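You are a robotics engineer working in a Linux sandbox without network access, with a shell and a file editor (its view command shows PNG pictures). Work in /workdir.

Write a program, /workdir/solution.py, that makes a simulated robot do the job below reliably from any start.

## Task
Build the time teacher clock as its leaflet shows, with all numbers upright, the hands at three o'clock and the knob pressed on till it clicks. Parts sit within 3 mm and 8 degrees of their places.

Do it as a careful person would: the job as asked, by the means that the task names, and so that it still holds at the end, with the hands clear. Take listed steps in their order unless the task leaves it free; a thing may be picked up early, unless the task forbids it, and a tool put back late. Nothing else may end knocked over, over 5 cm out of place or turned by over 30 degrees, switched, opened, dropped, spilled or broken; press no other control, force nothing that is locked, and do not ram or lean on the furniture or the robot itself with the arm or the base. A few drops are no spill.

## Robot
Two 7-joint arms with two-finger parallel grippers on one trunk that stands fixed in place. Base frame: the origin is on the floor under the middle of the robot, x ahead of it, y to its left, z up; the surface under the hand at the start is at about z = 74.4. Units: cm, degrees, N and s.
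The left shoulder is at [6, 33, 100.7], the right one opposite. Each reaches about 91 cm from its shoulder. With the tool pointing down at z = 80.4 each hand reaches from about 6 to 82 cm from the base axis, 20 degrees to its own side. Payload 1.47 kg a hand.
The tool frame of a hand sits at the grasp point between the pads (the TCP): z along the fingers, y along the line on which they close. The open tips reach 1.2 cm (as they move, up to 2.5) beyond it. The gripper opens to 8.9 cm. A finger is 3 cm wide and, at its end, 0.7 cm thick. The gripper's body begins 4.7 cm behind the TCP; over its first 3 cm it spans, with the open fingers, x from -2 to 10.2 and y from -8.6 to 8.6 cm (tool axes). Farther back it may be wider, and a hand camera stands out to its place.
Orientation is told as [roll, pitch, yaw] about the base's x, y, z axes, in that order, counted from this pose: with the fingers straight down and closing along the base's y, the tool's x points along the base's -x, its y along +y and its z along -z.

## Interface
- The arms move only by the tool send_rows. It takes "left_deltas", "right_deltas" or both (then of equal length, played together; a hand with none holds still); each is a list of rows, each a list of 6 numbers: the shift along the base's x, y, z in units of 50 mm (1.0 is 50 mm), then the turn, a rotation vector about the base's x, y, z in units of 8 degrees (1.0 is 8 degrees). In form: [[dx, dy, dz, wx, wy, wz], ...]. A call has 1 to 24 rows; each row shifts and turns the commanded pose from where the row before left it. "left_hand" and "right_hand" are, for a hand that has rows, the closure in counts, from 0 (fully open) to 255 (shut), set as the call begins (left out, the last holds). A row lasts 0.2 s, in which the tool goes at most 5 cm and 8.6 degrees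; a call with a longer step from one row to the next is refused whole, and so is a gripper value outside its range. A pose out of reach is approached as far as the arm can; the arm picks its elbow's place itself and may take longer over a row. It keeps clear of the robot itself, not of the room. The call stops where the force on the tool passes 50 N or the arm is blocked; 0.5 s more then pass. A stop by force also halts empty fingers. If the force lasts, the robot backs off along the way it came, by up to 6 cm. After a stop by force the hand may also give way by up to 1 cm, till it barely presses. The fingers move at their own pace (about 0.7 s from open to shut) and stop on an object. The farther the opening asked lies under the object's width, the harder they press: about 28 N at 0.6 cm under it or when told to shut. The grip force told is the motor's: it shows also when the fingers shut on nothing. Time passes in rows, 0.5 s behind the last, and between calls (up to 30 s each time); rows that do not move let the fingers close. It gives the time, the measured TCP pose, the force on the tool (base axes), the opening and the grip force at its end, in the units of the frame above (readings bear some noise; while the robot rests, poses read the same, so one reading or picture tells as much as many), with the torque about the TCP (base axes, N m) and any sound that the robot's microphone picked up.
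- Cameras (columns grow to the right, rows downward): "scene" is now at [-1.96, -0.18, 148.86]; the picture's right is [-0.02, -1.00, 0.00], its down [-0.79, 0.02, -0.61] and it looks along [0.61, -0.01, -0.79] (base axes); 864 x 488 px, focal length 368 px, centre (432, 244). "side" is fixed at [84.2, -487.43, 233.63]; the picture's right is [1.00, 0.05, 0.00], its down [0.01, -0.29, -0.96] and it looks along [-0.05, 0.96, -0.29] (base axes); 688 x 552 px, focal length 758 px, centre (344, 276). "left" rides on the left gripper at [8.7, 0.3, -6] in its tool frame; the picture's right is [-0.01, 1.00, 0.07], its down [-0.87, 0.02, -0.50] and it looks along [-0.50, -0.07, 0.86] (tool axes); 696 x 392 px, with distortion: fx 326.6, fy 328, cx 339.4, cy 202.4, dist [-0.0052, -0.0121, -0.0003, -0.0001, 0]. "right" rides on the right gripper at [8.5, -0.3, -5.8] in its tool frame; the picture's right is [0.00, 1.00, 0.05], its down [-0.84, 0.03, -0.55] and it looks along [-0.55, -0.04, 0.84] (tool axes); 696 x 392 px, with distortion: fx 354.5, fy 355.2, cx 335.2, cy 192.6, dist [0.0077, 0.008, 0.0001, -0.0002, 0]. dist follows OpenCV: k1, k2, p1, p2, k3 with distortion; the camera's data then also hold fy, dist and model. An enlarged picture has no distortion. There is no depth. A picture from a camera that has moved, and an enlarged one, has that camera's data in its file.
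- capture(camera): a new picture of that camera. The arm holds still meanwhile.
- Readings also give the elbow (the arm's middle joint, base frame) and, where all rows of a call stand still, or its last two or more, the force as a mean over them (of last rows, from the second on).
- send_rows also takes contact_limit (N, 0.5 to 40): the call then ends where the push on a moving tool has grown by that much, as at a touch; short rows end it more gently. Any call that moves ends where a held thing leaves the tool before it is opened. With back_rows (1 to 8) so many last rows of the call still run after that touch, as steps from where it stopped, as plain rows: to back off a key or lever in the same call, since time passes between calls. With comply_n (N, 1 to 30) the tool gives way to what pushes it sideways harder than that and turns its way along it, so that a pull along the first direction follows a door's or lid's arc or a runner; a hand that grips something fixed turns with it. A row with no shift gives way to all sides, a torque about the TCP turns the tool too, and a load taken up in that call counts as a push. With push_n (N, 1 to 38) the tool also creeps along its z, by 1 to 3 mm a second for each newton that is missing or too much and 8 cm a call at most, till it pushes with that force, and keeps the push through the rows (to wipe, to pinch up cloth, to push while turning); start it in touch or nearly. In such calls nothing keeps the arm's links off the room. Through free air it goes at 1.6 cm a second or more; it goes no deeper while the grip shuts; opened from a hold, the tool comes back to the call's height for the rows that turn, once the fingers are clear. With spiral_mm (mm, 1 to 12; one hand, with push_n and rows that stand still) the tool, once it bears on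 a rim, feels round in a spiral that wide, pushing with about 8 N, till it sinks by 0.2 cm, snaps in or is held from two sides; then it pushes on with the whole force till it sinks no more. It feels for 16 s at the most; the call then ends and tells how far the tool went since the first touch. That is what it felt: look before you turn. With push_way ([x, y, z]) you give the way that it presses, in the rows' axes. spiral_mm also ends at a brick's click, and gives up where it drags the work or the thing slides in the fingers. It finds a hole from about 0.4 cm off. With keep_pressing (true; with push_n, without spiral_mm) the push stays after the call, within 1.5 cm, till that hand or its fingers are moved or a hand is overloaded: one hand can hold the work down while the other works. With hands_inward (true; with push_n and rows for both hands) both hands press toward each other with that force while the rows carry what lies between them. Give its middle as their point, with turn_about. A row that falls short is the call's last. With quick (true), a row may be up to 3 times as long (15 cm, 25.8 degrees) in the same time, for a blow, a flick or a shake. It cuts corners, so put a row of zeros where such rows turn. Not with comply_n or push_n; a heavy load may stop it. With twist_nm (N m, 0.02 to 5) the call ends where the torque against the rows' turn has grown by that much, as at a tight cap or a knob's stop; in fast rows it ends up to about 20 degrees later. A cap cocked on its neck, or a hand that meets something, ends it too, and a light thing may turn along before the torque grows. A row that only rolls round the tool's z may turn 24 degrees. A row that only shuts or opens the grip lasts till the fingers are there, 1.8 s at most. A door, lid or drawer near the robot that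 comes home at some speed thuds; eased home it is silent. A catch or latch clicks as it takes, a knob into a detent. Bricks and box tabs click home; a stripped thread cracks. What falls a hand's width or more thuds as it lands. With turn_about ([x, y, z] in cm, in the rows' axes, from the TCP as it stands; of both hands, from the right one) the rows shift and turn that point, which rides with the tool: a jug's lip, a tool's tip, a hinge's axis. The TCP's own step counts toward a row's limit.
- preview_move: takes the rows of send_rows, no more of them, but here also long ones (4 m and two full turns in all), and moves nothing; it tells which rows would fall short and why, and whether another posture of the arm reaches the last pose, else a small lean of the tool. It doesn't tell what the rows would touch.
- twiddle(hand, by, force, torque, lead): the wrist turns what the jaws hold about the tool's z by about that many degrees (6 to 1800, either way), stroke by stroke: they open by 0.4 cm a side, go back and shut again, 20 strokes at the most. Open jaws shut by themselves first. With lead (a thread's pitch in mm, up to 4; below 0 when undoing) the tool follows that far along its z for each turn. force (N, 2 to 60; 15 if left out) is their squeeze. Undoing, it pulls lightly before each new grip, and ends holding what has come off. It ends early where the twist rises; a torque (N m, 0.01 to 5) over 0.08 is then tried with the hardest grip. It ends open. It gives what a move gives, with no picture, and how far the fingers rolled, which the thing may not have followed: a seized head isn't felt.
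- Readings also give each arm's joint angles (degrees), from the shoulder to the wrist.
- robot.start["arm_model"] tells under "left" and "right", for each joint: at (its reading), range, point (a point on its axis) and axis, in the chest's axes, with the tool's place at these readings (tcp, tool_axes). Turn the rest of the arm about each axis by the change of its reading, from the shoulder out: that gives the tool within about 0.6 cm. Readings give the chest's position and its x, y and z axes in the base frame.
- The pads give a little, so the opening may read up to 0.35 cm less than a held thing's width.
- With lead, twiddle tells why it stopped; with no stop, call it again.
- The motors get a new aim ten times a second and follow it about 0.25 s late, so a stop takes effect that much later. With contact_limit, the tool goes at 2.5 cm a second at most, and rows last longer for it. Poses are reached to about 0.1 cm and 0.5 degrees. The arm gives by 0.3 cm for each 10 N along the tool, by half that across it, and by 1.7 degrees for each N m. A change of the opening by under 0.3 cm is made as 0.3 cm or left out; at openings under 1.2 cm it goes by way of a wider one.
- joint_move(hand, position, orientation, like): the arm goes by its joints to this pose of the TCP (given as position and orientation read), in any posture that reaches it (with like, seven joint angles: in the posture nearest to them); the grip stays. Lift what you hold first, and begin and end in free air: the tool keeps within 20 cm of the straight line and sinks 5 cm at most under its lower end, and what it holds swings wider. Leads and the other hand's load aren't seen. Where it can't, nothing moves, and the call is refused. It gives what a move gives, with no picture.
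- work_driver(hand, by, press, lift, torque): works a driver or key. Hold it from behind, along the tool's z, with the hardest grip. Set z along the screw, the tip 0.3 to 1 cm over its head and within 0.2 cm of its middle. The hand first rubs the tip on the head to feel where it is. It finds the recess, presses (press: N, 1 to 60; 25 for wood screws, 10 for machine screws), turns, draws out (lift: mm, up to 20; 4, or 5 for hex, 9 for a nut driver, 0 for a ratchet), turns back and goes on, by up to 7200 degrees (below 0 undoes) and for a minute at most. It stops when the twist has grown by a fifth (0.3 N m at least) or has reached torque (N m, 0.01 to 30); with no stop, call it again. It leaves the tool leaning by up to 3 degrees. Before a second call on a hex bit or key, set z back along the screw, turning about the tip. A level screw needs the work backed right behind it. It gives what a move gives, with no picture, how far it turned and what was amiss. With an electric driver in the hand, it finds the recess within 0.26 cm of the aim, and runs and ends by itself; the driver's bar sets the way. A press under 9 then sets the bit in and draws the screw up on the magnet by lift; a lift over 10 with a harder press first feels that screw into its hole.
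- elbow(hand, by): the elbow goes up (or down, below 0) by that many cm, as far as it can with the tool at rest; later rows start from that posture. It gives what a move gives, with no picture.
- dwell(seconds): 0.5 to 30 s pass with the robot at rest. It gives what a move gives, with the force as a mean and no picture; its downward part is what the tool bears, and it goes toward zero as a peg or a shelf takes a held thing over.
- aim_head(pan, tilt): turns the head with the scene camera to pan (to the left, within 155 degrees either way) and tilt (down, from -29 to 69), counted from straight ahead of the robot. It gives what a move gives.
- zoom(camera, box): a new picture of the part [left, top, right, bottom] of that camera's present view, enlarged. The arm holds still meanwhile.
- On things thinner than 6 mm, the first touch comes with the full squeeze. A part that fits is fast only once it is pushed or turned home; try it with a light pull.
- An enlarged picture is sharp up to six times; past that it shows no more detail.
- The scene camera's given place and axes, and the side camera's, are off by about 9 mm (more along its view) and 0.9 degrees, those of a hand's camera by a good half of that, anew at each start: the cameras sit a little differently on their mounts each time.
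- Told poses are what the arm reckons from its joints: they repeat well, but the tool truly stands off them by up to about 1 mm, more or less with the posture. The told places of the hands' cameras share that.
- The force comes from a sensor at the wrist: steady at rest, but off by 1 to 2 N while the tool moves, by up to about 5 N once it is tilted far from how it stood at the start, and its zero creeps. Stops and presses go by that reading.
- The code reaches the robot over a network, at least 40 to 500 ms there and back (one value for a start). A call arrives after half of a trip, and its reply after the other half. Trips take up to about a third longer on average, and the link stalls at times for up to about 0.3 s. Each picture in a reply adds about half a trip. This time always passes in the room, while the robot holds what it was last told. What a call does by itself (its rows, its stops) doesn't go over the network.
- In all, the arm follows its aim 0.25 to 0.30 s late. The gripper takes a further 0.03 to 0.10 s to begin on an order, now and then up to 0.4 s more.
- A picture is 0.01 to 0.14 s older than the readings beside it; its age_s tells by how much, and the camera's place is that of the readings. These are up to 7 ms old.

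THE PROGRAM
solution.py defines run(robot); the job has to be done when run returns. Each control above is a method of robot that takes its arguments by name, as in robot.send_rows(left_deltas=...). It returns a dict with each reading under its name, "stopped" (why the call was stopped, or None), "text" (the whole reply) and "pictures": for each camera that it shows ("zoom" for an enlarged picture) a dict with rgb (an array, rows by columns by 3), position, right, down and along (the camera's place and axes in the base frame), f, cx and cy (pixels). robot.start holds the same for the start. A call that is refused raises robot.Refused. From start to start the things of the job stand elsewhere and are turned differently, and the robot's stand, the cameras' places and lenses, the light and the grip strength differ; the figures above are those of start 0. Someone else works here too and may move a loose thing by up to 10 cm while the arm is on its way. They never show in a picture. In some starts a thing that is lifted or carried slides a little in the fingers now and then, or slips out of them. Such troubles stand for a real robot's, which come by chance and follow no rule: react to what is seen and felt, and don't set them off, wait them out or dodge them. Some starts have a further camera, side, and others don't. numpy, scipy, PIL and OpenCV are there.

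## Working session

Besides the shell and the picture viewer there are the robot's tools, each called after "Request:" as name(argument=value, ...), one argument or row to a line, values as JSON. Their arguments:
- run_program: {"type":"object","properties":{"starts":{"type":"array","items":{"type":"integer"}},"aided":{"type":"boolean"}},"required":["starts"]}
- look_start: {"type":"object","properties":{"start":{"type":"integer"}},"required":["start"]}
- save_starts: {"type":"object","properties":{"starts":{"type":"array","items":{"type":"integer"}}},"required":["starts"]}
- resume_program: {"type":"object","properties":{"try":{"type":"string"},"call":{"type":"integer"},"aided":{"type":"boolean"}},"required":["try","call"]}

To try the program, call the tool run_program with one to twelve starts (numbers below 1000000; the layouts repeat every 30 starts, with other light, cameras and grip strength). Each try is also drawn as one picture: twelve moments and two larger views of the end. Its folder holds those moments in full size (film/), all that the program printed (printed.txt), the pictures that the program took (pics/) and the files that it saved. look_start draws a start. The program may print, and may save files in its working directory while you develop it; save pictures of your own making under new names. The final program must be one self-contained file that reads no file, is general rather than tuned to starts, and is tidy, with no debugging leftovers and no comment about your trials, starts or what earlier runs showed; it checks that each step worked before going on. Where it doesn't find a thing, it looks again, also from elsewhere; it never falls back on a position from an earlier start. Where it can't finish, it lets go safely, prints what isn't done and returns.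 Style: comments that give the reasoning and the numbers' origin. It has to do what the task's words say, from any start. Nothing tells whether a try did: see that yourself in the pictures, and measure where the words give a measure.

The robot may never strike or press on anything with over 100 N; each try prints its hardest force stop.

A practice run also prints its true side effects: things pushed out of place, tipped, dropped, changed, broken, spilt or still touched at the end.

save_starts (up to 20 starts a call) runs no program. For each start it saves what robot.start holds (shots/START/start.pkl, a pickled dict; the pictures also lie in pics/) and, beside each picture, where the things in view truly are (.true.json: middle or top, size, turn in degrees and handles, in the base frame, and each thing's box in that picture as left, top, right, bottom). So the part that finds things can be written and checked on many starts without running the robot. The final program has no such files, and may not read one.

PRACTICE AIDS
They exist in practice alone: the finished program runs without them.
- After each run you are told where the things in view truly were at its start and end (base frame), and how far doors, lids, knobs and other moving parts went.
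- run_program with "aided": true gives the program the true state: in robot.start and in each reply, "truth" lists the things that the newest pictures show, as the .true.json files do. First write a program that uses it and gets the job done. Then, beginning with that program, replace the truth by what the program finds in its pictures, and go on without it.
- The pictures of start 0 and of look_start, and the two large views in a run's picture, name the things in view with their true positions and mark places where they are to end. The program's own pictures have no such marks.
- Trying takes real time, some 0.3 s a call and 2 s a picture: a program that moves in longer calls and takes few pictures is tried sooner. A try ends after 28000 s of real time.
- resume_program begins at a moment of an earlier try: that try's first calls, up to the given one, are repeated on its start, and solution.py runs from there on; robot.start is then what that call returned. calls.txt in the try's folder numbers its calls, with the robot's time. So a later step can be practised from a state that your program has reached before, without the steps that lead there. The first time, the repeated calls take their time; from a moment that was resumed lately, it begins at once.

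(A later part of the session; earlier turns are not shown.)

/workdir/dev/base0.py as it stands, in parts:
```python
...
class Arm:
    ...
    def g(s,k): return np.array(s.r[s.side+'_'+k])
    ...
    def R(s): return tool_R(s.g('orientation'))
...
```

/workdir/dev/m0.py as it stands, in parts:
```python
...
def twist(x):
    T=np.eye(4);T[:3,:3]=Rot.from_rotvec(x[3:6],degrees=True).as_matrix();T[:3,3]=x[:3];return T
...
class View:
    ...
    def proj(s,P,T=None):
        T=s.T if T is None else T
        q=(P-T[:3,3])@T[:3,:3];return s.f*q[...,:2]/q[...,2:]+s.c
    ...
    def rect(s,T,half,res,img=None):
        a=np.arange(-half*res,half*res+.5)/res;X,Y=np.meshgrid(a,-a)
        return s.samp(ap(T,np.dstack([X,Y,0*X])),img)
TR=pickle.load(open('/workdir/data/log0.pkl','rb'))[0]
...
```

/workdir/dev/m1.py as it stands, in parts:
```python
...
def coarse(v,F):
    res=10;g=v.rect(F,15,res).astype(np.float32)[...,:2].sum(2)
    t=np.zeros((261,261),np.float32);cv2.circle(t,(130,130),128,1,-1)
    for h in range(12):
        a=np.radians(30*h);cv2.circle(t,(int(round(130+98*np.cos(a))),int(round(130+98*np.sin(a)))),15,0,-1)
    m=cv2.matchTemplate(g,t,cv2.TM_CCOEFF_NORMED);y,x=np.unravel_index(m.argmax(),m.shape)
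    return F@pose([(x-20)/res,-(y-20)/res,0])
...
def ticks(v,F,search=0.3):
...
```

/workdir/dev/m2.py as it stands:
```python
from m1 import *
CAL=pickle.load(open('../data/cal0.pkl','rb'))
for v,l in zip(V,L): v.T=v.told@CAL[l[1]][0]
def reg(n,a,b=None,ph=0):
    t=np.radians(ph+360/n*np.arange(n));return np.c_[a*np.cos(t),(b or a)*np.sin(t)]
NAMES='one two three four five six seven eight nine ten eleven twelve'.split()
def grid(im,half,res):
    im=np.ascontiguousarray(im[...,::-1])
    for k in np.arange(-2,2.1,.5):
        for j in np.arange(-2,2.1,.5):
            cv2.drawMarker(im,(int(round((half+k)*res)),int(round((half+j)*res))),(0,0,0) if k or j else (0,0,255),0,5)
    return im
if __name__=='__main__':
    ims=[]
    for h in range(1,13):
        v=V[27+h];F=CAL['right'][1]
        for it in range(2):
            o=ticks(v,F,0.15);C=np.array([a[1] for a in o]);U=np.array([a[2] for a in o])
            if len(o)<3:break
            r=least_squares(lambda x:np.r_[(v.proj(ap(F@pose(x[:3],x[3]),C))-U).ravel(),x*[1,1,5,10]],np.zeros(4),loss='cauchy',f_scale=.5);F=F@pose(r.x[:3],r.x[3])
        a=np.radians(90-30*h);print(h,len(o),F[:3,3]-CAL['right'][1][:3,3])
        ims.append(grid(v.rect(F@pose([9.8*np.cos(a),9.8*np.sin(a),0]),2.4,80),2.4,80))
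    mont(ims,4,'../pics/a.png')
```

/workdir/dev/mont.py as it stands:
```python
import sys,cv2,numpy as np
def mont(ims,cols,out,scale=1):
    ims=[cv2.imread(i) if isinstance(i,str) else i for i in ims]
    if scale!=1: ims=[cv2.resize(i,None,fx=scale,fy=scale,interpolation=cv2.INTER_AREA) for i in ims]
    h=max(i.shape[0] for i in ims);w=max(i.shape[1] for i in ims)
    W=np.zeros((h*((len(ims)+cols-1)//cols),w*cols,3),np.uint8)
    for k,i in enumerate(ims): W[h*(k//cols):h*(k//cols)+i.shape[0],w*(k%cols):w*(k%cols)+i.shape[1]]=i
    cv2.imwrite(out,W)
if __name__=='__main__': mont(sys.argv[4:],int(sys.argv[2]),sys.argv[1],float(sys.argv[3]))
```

View /workdir/pics/a.png

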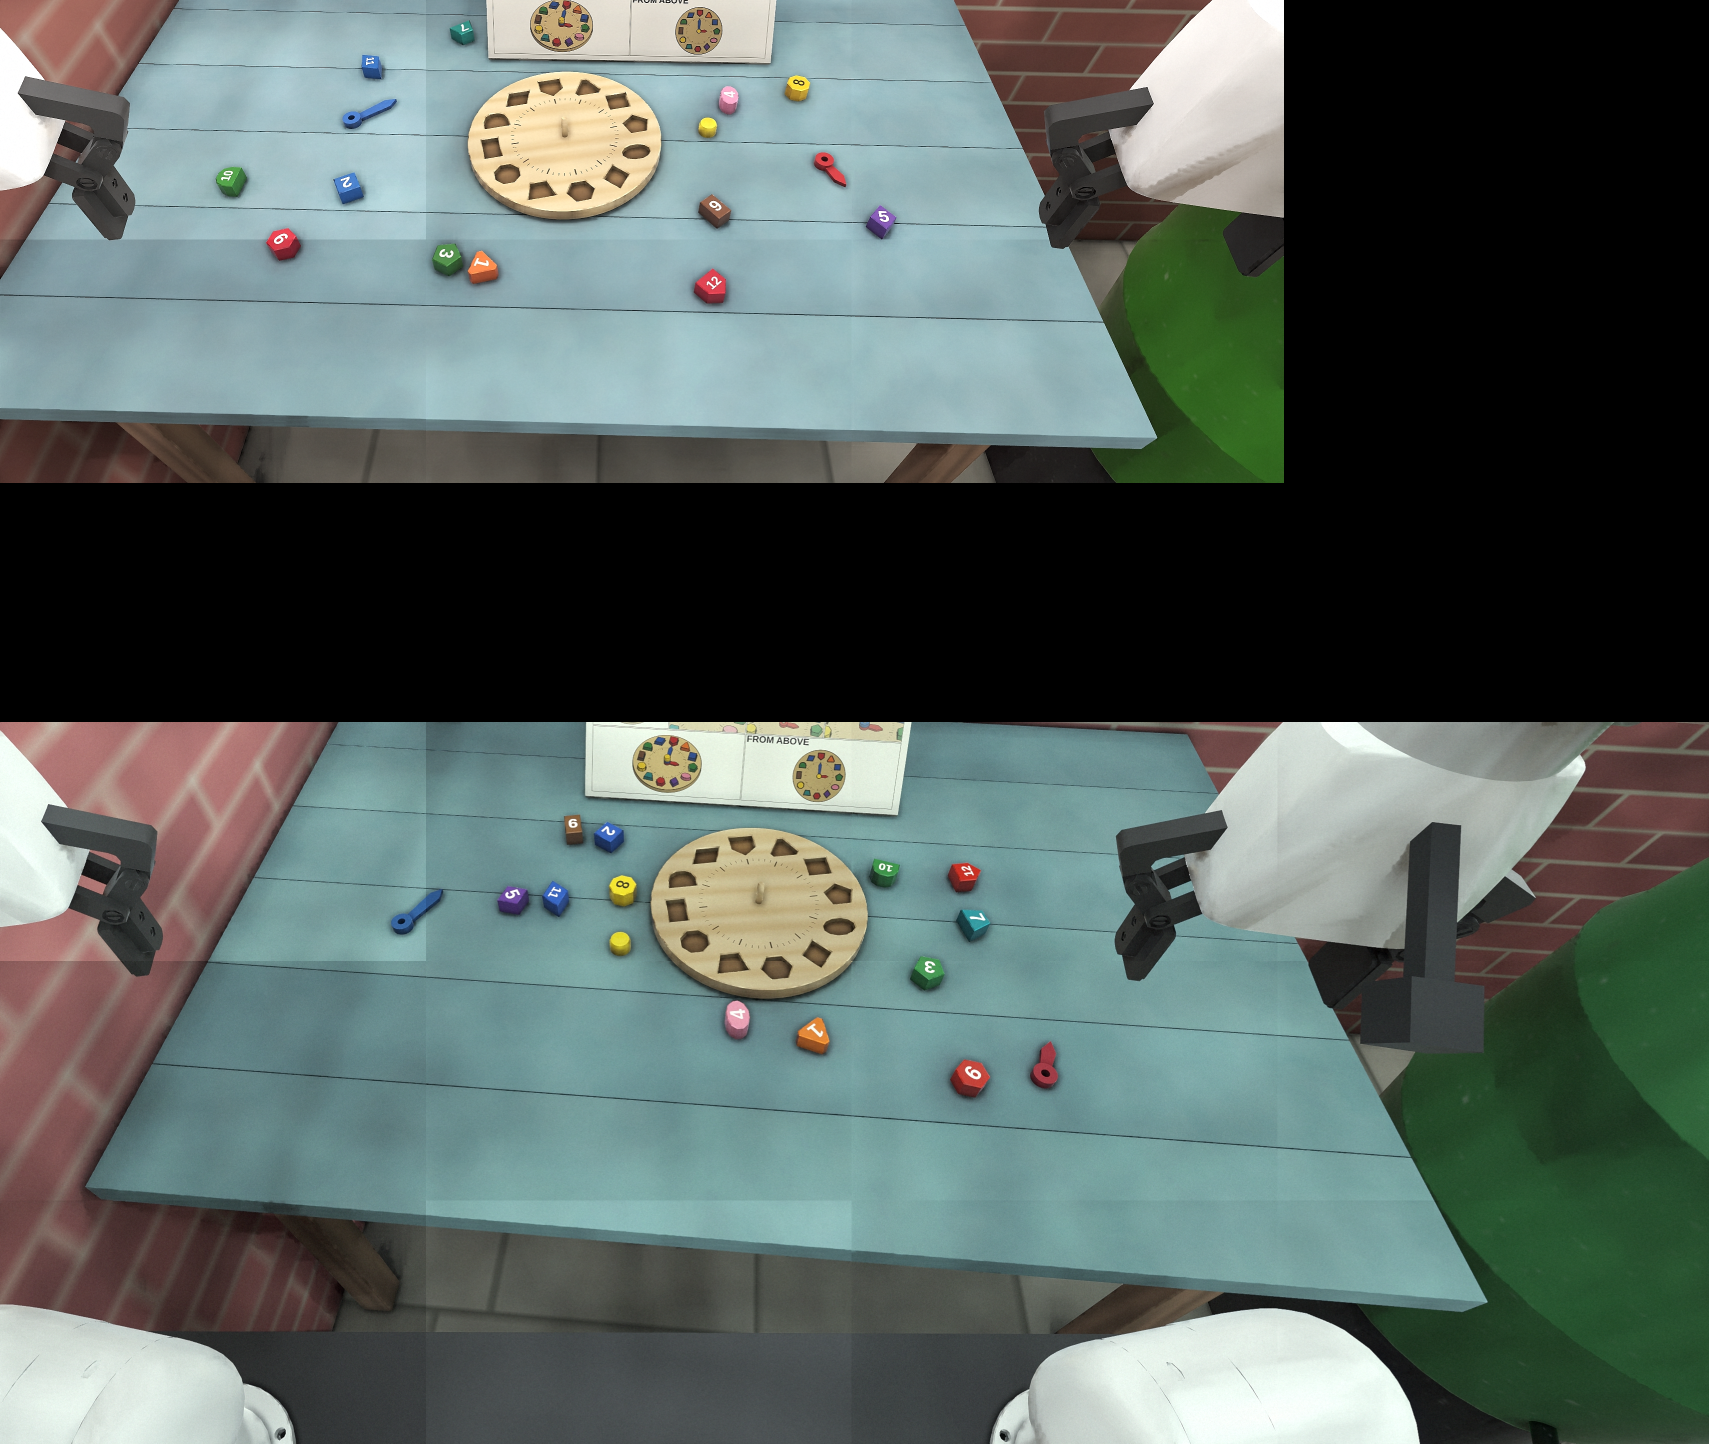

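Request:
run_program(
  starts=[15],
  aided=true,
)

```text
start 15: the program ran to its end; ended at 101 s after 59 calls; force stops 0; side effects: none; picture: runs/007_start15/film.png
truly, at the start (base frame, cm): wooden clock face middle [56.2, -5.2, 75.6], turned -90.0 degrees; number one block middle [47.5, 28.2, 74.1], turned 41.0 degrees; number two block middle [44.2, -38.6, 74.1], turned -132.0 degrees; number three block middle [60.7, -23.6, 74.1], turned -116.0 degrees; number four block middle [56.8, 19.6, 74.1], turned -172.0 degrees; number five block middle [70.6, 15.6, 74.1], turned 116.0 degrees; number six block middle [65.1, 35.1, 74.1], turned 88.0 degrees; number seven block middle [51.7, -37.8, 74.1], turned -160.0 degrees; number eight block middle [55.3, 30.3, 74.1], turned 103.0 degrees; number nine block middle [79.5, 24.5, 74.1], turned 78.0 degrees; number ten block middle [63.8, -34.9, 74.1], turned -47.0 degrees; number eleven block middle [53.2, 13.4, 74.1], turned -28.0 degrees; number twelve block middle [39.7, -27.6, 74.1], turned 144.0 degrees; short clock hand middle [34.2, 3.7, 73.5], turned 81.0 degrees; long clock hand middle [68.0, -54.0, 73.5], turned -59.0 degrees; centre knob middle [85.4, -33.2, 74.0], turned 1.0 degrees
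truly, at the end (base frame, cm): wooden clock face middle [56.2, -5.2, 75.6], turned -90.0 degrees; number one block middle [47.5, 28.2, 74.1], turned 41.0 degrees; number three block middle [60.7, -23.6, 74.1], turned -116.0 degrees; number four block middle [56.8, 19.6, 74.1], turned -172.0 degrees; number five block middle [70.6, 15.6, 74.1], turned 116.0 degrees; number six block middle [65.1, 35.1, 74.1], turned 88.0 degrees; number eight block middle [55.3, 30.3, 74.1], turned 103.0 degrees; number nine block middle [79.5, 24.5, 74.1], turned 78.0 degrees; number eleven block middle [53.2, 13.4, 74.1], turned -28.0 degrees; short clock hand middle [34.2, 3.7, 73.5], turned 81.0 degrees; long clock hand middle [68.0, -54.0, 73.5], turned -59.0 degrees; centre knob middle [85.4, -33.2, 74.0], turned 1.0 degrees; leaflet middle [86.9, -4.9, 86.3], turned -93.0 degrees
 0.3 -0.3  0. ] gap2.29 gf0.0 None
jm [ 45 -25 108] [0, -57, 90] like [-18. -11.   0. 124.  53.  92.  61.] 0.0 -> t87.5 p[ 44.98 -25.04 107.98] o[  0.2 -56.9  89.9] q[-17.8 -11.2  -0.5 123.7  52.6  92.   61.4] el[  5.49 -32.89 130.51] F[ 0.  -0.6  0.2] gap8.89 gf0.1 None
jm [45 10 92] [0, 0, 180] like [ 31.  -0.   0. 125.   0.  55.  31.] 0.0 -> t90.6 p[44.99 10.   92.  ] o[  0.1   0.  180. ] q[ 29.2  -0.2   1.3 125.3   0.1  54.8  30.4] el[ 10.42  30.41 130.02] F[0.4 0.  0.2] gap2.29 gf0.1 None
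```

```bash
cd /workdir; cp runs/007_start15/log2.pkl data/; grep -E 'stopped|REFUSED' runs/007_start15/printed.txt | cut -c1-110; fs=$(ls runs/007_start15/pics/*.png | tail -5); python3 dev/mont.py pics/a.png 3 0.65 $fs data/full11.png; for f in $(echo $fs | cut -d' ' -f1,2); do cp $f ${f%png}json data/; echo $f; cat ${f%png}json; done; grep -l leaflet shots/*/pics/*.true.json | head -3
```

```text
REFUSED [62.10414962 -5.79400774 90.09098258] [0, 15, 0] [  32.   67.    0.   23.    8.  100. -147.] it found 
line [52.7 -2.2 76. ] -> t71.3 p[52.78 -2.18 77.52] o[ 0.1  0.1 50.1] q[ 36.1  36.1   0.9  99.6  -0.6  44.4 -9
line [43.2  6.8 74. ] -> t78.9 p[43.25  6.7  75.53] o[ 0.   0.1 50.1] q[ 32.8  19.6   2.3 131.7  -1.4  28.7 -9
runs/007_start15/pics/065_right.png
{"position": [44.95, -34.75, 104.16], "right": [-0.9988, -0.0457, -0.0194], "down": [-0.0206, 0.0268, 0.9994], "along": [-0.0452, 0.9986, -0.0277], "f": 399.8, "cx": 335.9, "cy": 197.0, "fy": 399.4, "dist": [-0.0496, 0.0118, -0.0006, 0.0005, 0], "model": "radial", "age_s": 0.041}runs/007_start15/pics/067_right.png
{"position": [44.95, -34.75, 104.17], "right": [-0.9988, -0.0462, -0.02], "down": [-0.0212, 0.0269, 0.9994], "along": [-0.0457, 0.9986, -0.0279], "f": 399.8, "cx": 335.9, "cy": 197.0, "fy": 399.4, "dist": [-0.0496, 0.0118, -0.0006, 0.0005, 0], "model": "radial", "age_s": 0.053}
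```

View /workdir/pics/a.png

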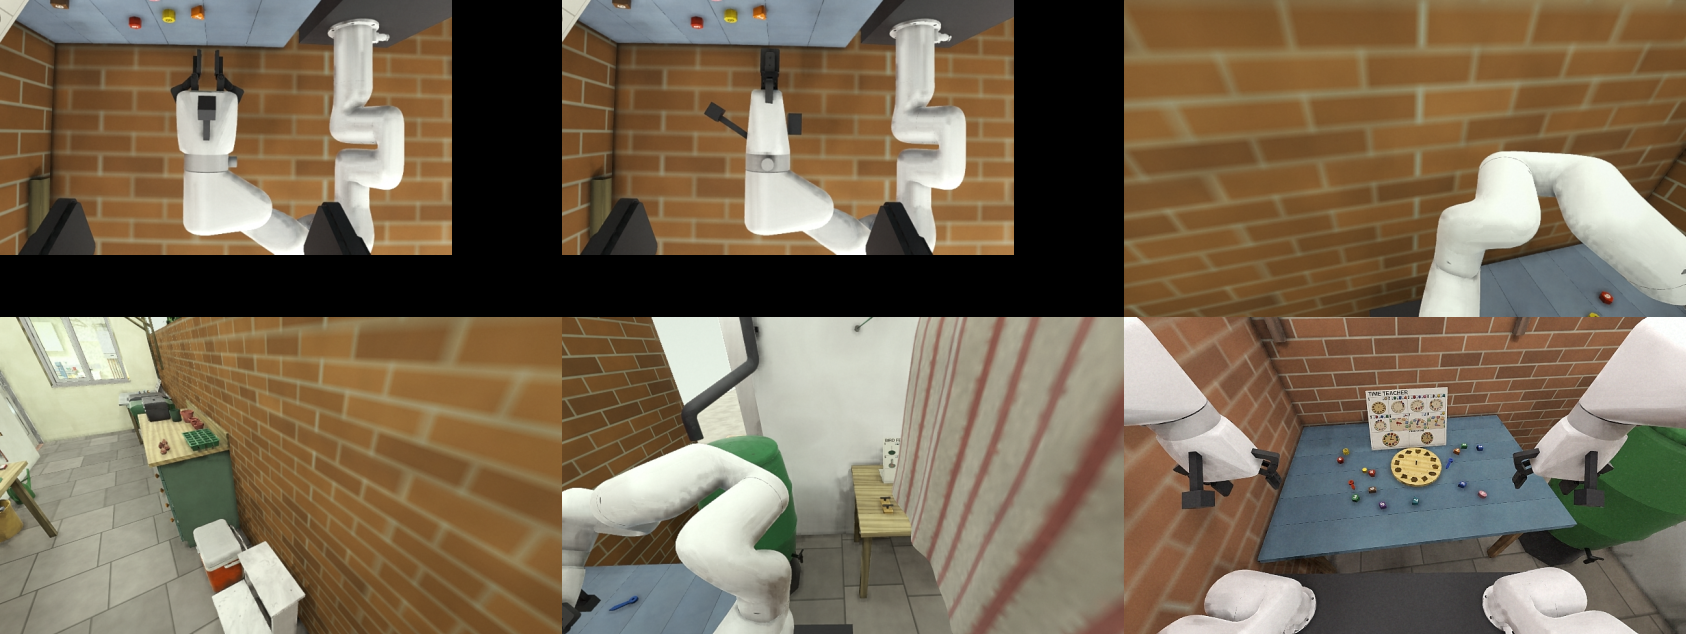

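```bash
cd /workdir; mkdir -p src; cat > src/10_geometry.py <<'E'
import itertools
from dataclasses import dataclass

import cv2
import numpy as np
from scipy.optimize import least_squares
from scipy.spatial import ConvexHull
from scipy.spatial.transform import Rotation


class Trouble(Exception):
    """A step did not work out; the caller looks at the table again."""


# --------------------------------------------------------------------------
# Geometry. Poses are 4x4 matrices; units are cm, degrees and N.
# --------------------------------------------------------------------------

def pose(shift=(0, 0, 0), turn=(0, 0, 0)):
    """The pose with this shift and this rotation vector."""
    T = np.eye(4)
    T[:3, :3] = cv2.Rodrigues(np.radians(np.array(turn, float)))[0]
    T[:3, 3] = shift
    return T


def spin(angle):
    return pose(turn=(0, 0, angle))


def raised(T, height):
    return pose((0, 0, height)) @ T


def apply(T, points):
    return np.asarray(points) @ T[:3, :3].T + T[:3, 3]


inverse = np.linalg.inv
norm = np.linalg.norm


def rotvec(R):
    return Rotation.from_matrix(R[:3, :3]).as_rotvec(degrees=True)


def bearing(vector):
    return np.degrees(np.arctan2(vector[1], vector[0]))


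def heading(angle):
    return np.array([np.cos(np.radians(angle)), np.sin(np.radians(angle)), 0.0])


def wrap(angle):
    return (angle + 180) % 360 - 180


def yaw_of(T):
    return bearing(T[:, 0])


def tilt_of(T):
    return np.degrees(np.arccos(np.clip(T[2, 2], -1, 1)))


def unit(vectors):
    return vectors / np.maximum(norm(vectors, axis=-1, keepdims=True), 1e-9)


def regular(corners, radius, phase=0):
    return np.array([heading(phase + 360 * k / corners)[:2] for k in range(corners)]) * radius


def mirrored(*right_half):
    """A counter-clockwise outline from its right half, given from the bottom up."""
    return np.array(list(right_half) + [(-x, y) for x, y in right_half[::-1] if x], float)


def side_normals(outline):
    along = unit(np.roll(outline, -1, 0) - outline)
    return np.c_[along[:, 1], -along[:, 0]]


def grown(outline, by):
    after = side_normals(outline)
    before = np.roll(after, 1, 0)
    return outline + by * (after + before) / (1 + (after * before).sum(1, keepdims=True))


def at_height(outline, z):
    return np.c_[outline, np.full(len(outline), z)]


def beads(a, b, step):
    """Evenly spaced points on the line from a to b."""
    count = max(1, int(round(norm(b - a) / step)))
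    return a + np.outer((np.arange(count) + 0.5) / count, b - a)


E
cat > dev/p0.py <<'E'
class Solid:
    """A convex piece of a part, with beads along its edges for outline matching."""

    def __init__(self, outline, height, chamfer=0.0):
        rings = [at_height(outline, 0), at_height(outline, height - chamfer)]
        if chamfer:
            rings.append(at_height(grown(outline, -chamfer), height))
        self.corners = np.vstack(rings)
        self.top = rings[-1]
        hull = ConvexHull(self.corners)
        rows = []
        for i, neighbours in enumerate(hull.neighbors):
            for j in neighbours[neighbours > i]:
                first, second = hull.equations[[i, j], :3]
                if first @ second < 0.9999:
                    a, b = self.corners[np.intersect1d(hull.simplices[i], hull.simplices[j])]
                    if norm(b - a) > 0.2:
                        rows += [(p, unit(b - a), first, second) for p in beads(a, b, 0.12)]
        self.edges = np.array(rows)

    def silhouette(self, eye):
        """Point, tangent and outward direction of the edges that outline it for this eye."""
        point, tangent, first, second = self.edges.transpose(1, 0, 2)
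        sight = unit(eye - point)
        seen = (first * sight).sum(1) * (second * sight).sum(1) < 0
        outward = np.cross(tangent, sight)
        outward *= np.sign((outward * (first + second)).sum(1, keepdims=True))
        return np.stack([point, tangent, outward], 1)[seen]
E
cat > dev/m3.py <<'E'
import pickle,sys
exec(open('/workdir/src/10_geometry.py').read());exec(open('/workdir/dev/p0.py').read())
import m0,m1
from m0 import View,mont
from m2 import grid,NAMES,CAL
OUT={1:mirrored((1.4,-1.2),(1.7,-.7),(.3,1.7)),2:mirrored((1.35,-1.35),(1.35,1.35)),3:regular(5,1.75,90),4:regular(12,(1.85,1.25),15),5:regular(4,(1.6,1.9)),6:regular(6,1.7),
7:mirrored((1.7,-1.2),(1,1.2)),8:regular(8,1.65,22.5),9:mirrored((1.05,-1.65),(1.05,1.65)),10:mirrored((1.6,-1.25),(1.6,-.05),(1.22,.85),(.5,1.25)),11:np.array([(-1.75,-1.2),(1,-1.2),(1.75,1.2),(-1,1.2)]),12:mirrored((0,-1.8),(1.45,-.6),(1.45,1.4))}
T2,L2=pickle.load(open('/workdir/data/log2.pkl','rb'));V2=[View(l[4]) for l in L2]
F0=m0.pose([56.2,-5.2,75],-90);obs=[]
for v,l in zip(V2,L2):
    if l[0]!='face':continue
    F=m1.coarse(v,F0)
    for it in range(3):
        o=m1.ticks(v,F);C=np.array([a[1] for a in o]);U=np.array([a[2] for a in o])
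        r=least_squares(lambda x:(v.proj(apply(F@m0.twist(x),C))-U).ravel(),np.zeros(6),loss='cauchy',f_scale=.5);F=F@m0.twist(r.x)
    obs.append((v,C,U))
r=least_squares(lambda x:np.concatenate([(v.proj(apply(F0@m0.pose(x[6:9],x[9]),C),v.told@m0.twist(x))-U).ravel() for v,C,U in obs]),np.zeros(10),loss='cauchy');print(r.x,r.fun.std())
for v in V2:v.T=v.told@m0.twist(r.x)
ALL=[(l[0],v,m0.TR[l[0]],CAL[l[1]][1][2,3]-2) for l,v in zip(m0.L,m0.V) if l[0] in m0.TR]+[(l[0],v,T2[l[0]],73+r.x[8]) for l,v in zip(L2,V2) if l[0] in T2]
def fit(v,S,T):
    rgb=cv2.GaussianBlur(v.rgb.astype(np.float32),(0,0),1)
    ch=(rgb+10)/(rgb+10).sum(2,keepdims=True);op=rgb-0.75*rgb.mean(2,keepdims=True)
    for reach,img in[(40,ch),(20,ch),(10,ch),(6,ch),(3,op),(3,op)]:
        E=S.silhouette(apply(inverse(T),v.T[:3,3]));u=v.proj(apply(T,E[:,0]));t=unit(v.proj(apply(T,E[:,0]+.01*E[:,1]))-u);n=np.c_[t[:,1],-t[:,0]]
        n*=np.sign((n*(v.proj(apply(T,E[:,0]+.01*E[:,2]))-u)).sum(1))[:,None]
        s=np.arange(-reach,reach+.1,.25);q=(u[:,None]+s[None,:,None]*n[:,None]).astype(np.float32)
        pr=cv2.remap(img,q[...,0],q[...,1],cv2.INTER_CUBIC,borderMode=cv2.BORDER_REPLICATE);g=norm(pr[:,4:]-pr[:,:-4],axis=2);d=s[2:-2][g.argmax(1)]
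        r=least_squares(lambda x:np.r_[((v.proj(apply(T@pose(x[:3],(0,0,x[3])),E[:,0]))-u)*n).sum(1)-d,x[2]*(100 if reach>10 else 0)],np.zeros(4),loss='soft_l1',f_scale=.5)
        T=T@pose(r.x[:3],(0,0,r.x[3]))
    return T,E,-r.fun[:-1]*norm(T[:3,3]-v.T[:3,3])/v.f
if __name__=='__main__':
    tops={};ims=[]
    for n,v,t,z in ALL:
        T=pose(t['centre'][:2]+[z],(0,0,t['yaw']))
        if 'number' in n or 'knob' in n:
            h=NAMES.index(n.split()[1])+1 if 'number' in n else 0
            T1,E,d=fit(v,Solid(OUT[h],2.2,.1) if h else Solid(regular(24,1.2),1.9,.2),T);zz=E[:,0,2]
            print(h,T1[:3,3]-T[:3,3],wrap(yaw_of(T1)-t['yaw']).round(1),'res',np.median(abs(d)).round(3),[(k,np.median(d[abs(zz-k)<.01]).round(3).item()) for k in (0,1.7,1.9,2.1,2.2) if (abs(zz-k)<.01).any()])
            if h: tops.setdefault(h,[]).append(v.rect(raised(T1,2.2),2,100))
            else: ims.append(grid(v.rect(raised(T1,1.9),2,100),2,100))
        else:
            T=T@pose((0,1.2-t['size'][1]/2,0));T1,E,d=fit(v,Solid(regular(24,1.2),1),T);print(n,T1[:3,3]-T[:3,3]);T1[:3,:3]=T[:3,:3]
            ims.append(grid(v.rect(T1@pose((0,3,.3)),4.4,45),4.4,45))
    pickle.dump(tops,open('../data/tops.pkl','wb'))
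    mont(ims,4,'../pics/a.png');mont([grid(np.mean(tops[h],0).astype(np.uint8),2,100) for h in range(1,13)],6,'../pics/b.png',.6)
E
cd dev; python3 m3.py
```

```text
[-0.205 -0.11  -0.346  0.522  0.015 -0.263  0.106 -0.035 -0.019 -0.241] 0.2830463814084181
1 [ 0.235  0.2   -0.259] 0.7 res 0.022 [(0, -0.026), (1.7, 0.054), (2.1, -0.001)]
1 [ 0.31  -0.17  -0.701] 0.9 res 0.011 [(0, 0.005), (1.7, -0.016), (2.1, 0.001)]
2 [ 0.165 -0.007 -0.221] -0.1 res 0.019 [(0, -0.038), (1.7, 0.033), (2.1, 0.013)]
2 [ 0.091 -0.054 -0.122] -0.3 res 0.008 [(0, -0.002), (1.7, -0.003), (2.1, -0.001)]
5 [ 0.011 -0.037 -0.093] -0.1 res 0.007 [(0, -0.007), (1.7, -0.014), (2.1, -0.003)]
9 [ 0.212 -0.006 -0.233] -0.2 res 0.033 [(0, -0.04), (1.7, 0.037), (2.1, 0.027)]
9 [ 0.055 -0.015 -0.03 ] -0.2 res 0.004 [(0, 0.0), (1.7, -0.017), (2.1, -0.0)]
12 [ 0.145  0.154 -0.022] -0.1 res 0.007 [(0, -0.013), (1.7, 0.006), (2.1, 0.001)]
12 [ 0.224 -0.127 -0.5  ] -0.0 res 0.022 [(0, 0.012), (1.7, 0.01), (2.1, -0.004)]
long clock hand [ 0.109 -0.071  0.095]
long clock hand [ 0.009 -0.045  0.039]
0 [ 0.108 -0.014 -0.39 ] 2.4 res 0.005 [(0, -0.007), (1.7, 0.001)]
0 [ 0.139 -0.188 -0.669] 4.2 res 0.025 [(0, -0.011), (1.7, -0.009)]
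3 [ 0.011  0.005 -0.033] -0.3 res 0.003 [(2.1, -0.0)]
3 [ 0.061  0.098 -0.119] -0.6 res 0.008 [(0, -0.009), (1.7, 0.012), (2.1, -0.003)]
4 [ 0.113 -0.175 -0.057] -0.3 res 0.003 [(2.1, 0.0)]
4 [ 0.184 -0.1   -0.163] 0.6 res 0.004 [(0, -0.001), (1.7, 0.002), (2.1, -0.0)]
6 [-0.027 -0.111 -0.315] 0.0 res 0.005 [(0, -0.0), (1.7, -0.016), (2.1, -0.001)]
6 [ 0.124 -0.083 -0.083] 0.4 res 0.008 [(0, -0.005), (1.7, -0.01), (2.1, -0.003)]
7 [ 0.135 -0.046 -0.045] -0.7 res 0.003 [(2.1, -0.0)]
7 [ 0.169 -0.032 -0.141] -0.8 res 0.008 [(0, -0.008), (1.7, 0.014), (2.1, -0.0)]
10 [ 0.089 -0.042 -0.082] 0.2 res 0.004 [(2.1, -0.0)]
10 [ 0.145  0.021 -0.172] 0.3 res 0.008 [(0, -0.005), (1.7, 0.013), (2.1, -0.004)]
11 [ 0.104 -0.019 -0.097] -0.1 res 0.012 [(0, -0.02), (1.7, 0.01), (2.1, 0.001)]
short clock hand [ 0.055 -0.191  0.041]
short clock hand [ 0.051 -0.17   0.002]
8 [-0.04  -0.039 -0.002] 0.3 res 0.003 [(2.1, -0.0)]
8 [ 0.02   0.026 -0.119] 0.6 res 0.012 [(0, -0.011), (1.7, 0.016), (2.1, 0.002), (2.2, -0.007)]
5 [ 0.007 -0.112 -0.063] 0.2 res 0.004 [(0, -0.004), (1.7, 0.0), (2.1, -0.0)]
5 [ 0.021 -0.03  -0.117] -0.2 res 0.011 [(0, -0.021), (1.7, 0.01), (2.1, 0.0)]
11 [ 0.032 -0.136  0.004] -0.0 res 0.003 [(0, -0.008), (1.7, 0.007), (2.1, 0.001)]
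11 [ 0.099  0.205 -0.39 ] 1.4 res 0.015 [(0, 0.002), (1.7, -0.01), (2.1, -0.002)]
6 [-0.031 -0.085  0.003] 0.3 res 0.003 [(2.1, 0.0)]
6 [ 0.009 -0.049 -0.122] 0.5 res 0.01 [(0, -0.007), (1.7, 0.016), (2.1, -0.003), (2.2, -0.002)]
short clock hand [-0.017 -0.106 -0.093]
short clock hand [-0.108 -0.126 -0.02 ]
```

View /workdir/pics/a.png

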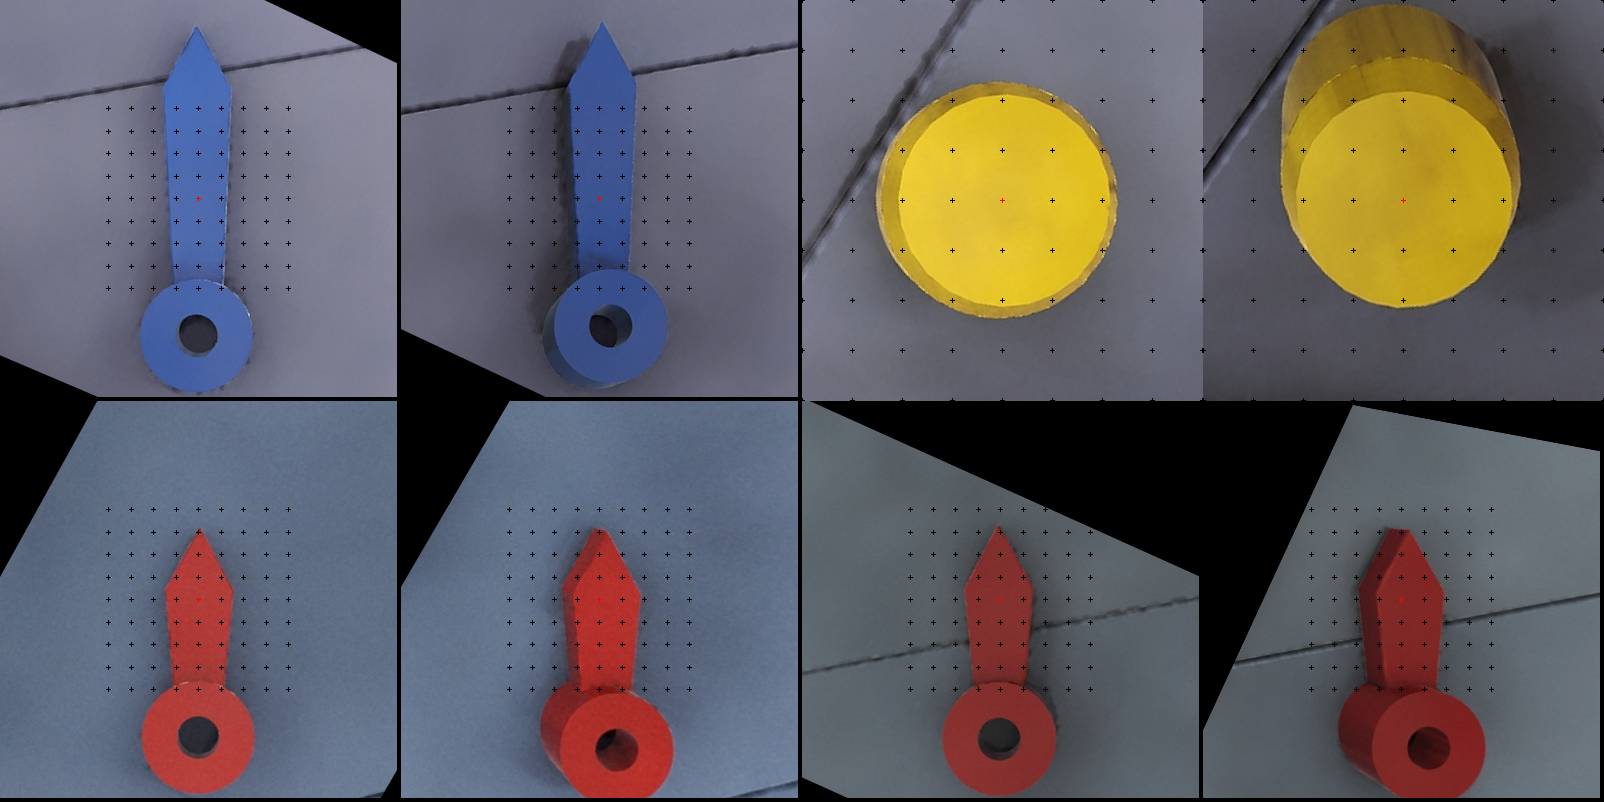

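View /workdir/pics/b.png

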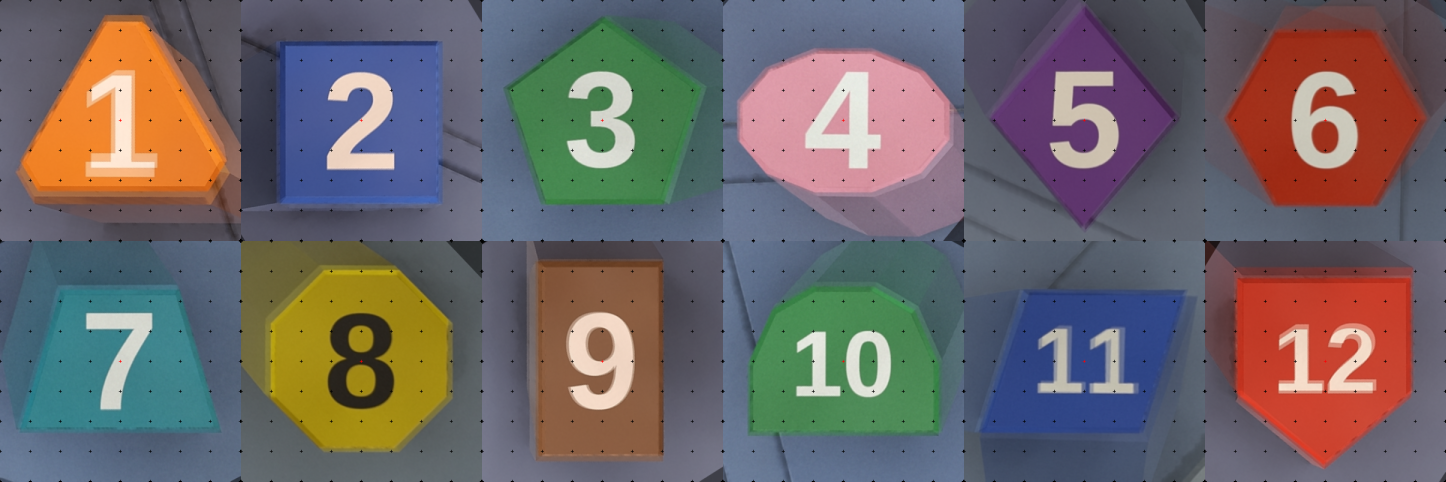

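```bash
cd /workdir/dev; cat > m4.py <<'E'
import pickle,cv2,numpy as np,textwrap
tops=pickle.load(open('../data/tops.pkl','rb'))
pick={1:0,2:0,3:0,4:0,5:1,6:2,7:0,8:0,9:0,10:0,11:1,12:0}
out='NUMERALS = {\n';ims=[]
for h in range(1,13):
    im=tops[h][pick[h]].astype(np.float32)
    g=(-im[...,0] if h==8 else im.min(2))[110:291,110:291]
    g=cv2.resize(cv2.GaussianBlur(g,(0,0),.7),None,fx=4,fy=4,interpolation=cv2.INTER_CUBIC)
    core=g[200:-200,200:-200];lo,hi=np.percentile(core,[15,85])
    m=(g>(lo+hi)/2).astype(np.uint8)
    cs=[c for c in cv2.findContours(m,cv2.RETR_LIST,cv2.CHAIN_APPROX_NONE)[0] if cv2.contourArea(c)>3000 and c.min()>2 and c.max()<720]
    P=np.vstack(cs)[:,0];c0=(P.max(0)+P.min(0))/2;sz=np.ptp(P,axis=0)
    paint=np.median(im[160:240,160:240][m[200:520:4,200:520:4]==0],axis=0)
    print(h,len(cs),(c0-361.5)/400,sz/400,paint)
    s=[];vis=np.zeros((200,200,3),np.uint8)
    for c in cs:
        a=cv2.approxPolyDP(c,6.5,True)[:,0];a=np.round((a-c0)*160/sz.max()*[1,-1]).astype(int)
        s.append(' '.join(f'{x},{y}' for x,y in a));cv2.polylines(vis,[a*[1,-1]+100],True,(255,255,255))
        print('   ',len(a),cv2.contourArea(a.astype(np.float32),True),end='')
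    print();ims.append(vis)
    lines=textwrap.wrap(' / '.join(s),86)
    pre=f'    {h}: '
    out+=pre+('\n'+' '*len(pre)).join(f'"{l} "' if i<len(lines)-1 else f'"{l}",' for i,l in enumerate(lines))+'\n'
open('../data/numerals.txt','w').write(out+'}\n');print(len(out))
from mont import mont;mont(ims,6,'../pics/a.png')
E
python3 m4.py
```

```text
1 1 [ 0.065  -0.0225] [1.1075 1.6275] [240. 135.  51.]
    15 7946.5
2 1 [-0.0125   0.01875] [1.1275 1.625 ] [ 81.  97. 154.]
    28 9649.5
3 1 [-0.02125 -0.0075 ] [1.125  1.6075] [ 83. 141.  93.]
    43 9336.0
4 2 [-0.00125 -0.0075 ] [1.25   1.6025] [218. 157. 170.]
    3 -1496.0    15 11127.0
5 1 [ 0.      -0.01125] [1.1475 1.615 ] [100.  63. 118.]
    31 10165.0
6 2 [-0.01125 -0.005  ] [1.095  1.6075] [157.  56.  32.]
    16 -1907.0    31 12265.0
7 1 [-0.01625 -0.005  ] [1.095  1.6025] [ 65. 136. 145.]
    14 7050.5
8 3 [-0.01  -0.005] [1.0975 1.5875] [179. 156.  34.]
    15 -2116.0    10 -1455.0    31 14174.5
9 2 [-0.045  -0.0075] [1.1125 1.6325] [134.  91.  65.]
    14 -1967.0    31 12369.5
10 3 [0.0075 0.0425] [1.5675 1.0975] [ 86. 153.  97.]
    12 -1956.0    11 3735.5    16 6996.0
11 2 [ 0.01375 -0.0025 ] [1.595  1.0725] [ 60.  76. 134.]
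    13 3708.0    12 3711.0
12 2 [ 0.005   -0.00625] [1.5675 1.085 ] [213.  74.  54.]
    12 3596.0    23 4515.0
3103
```

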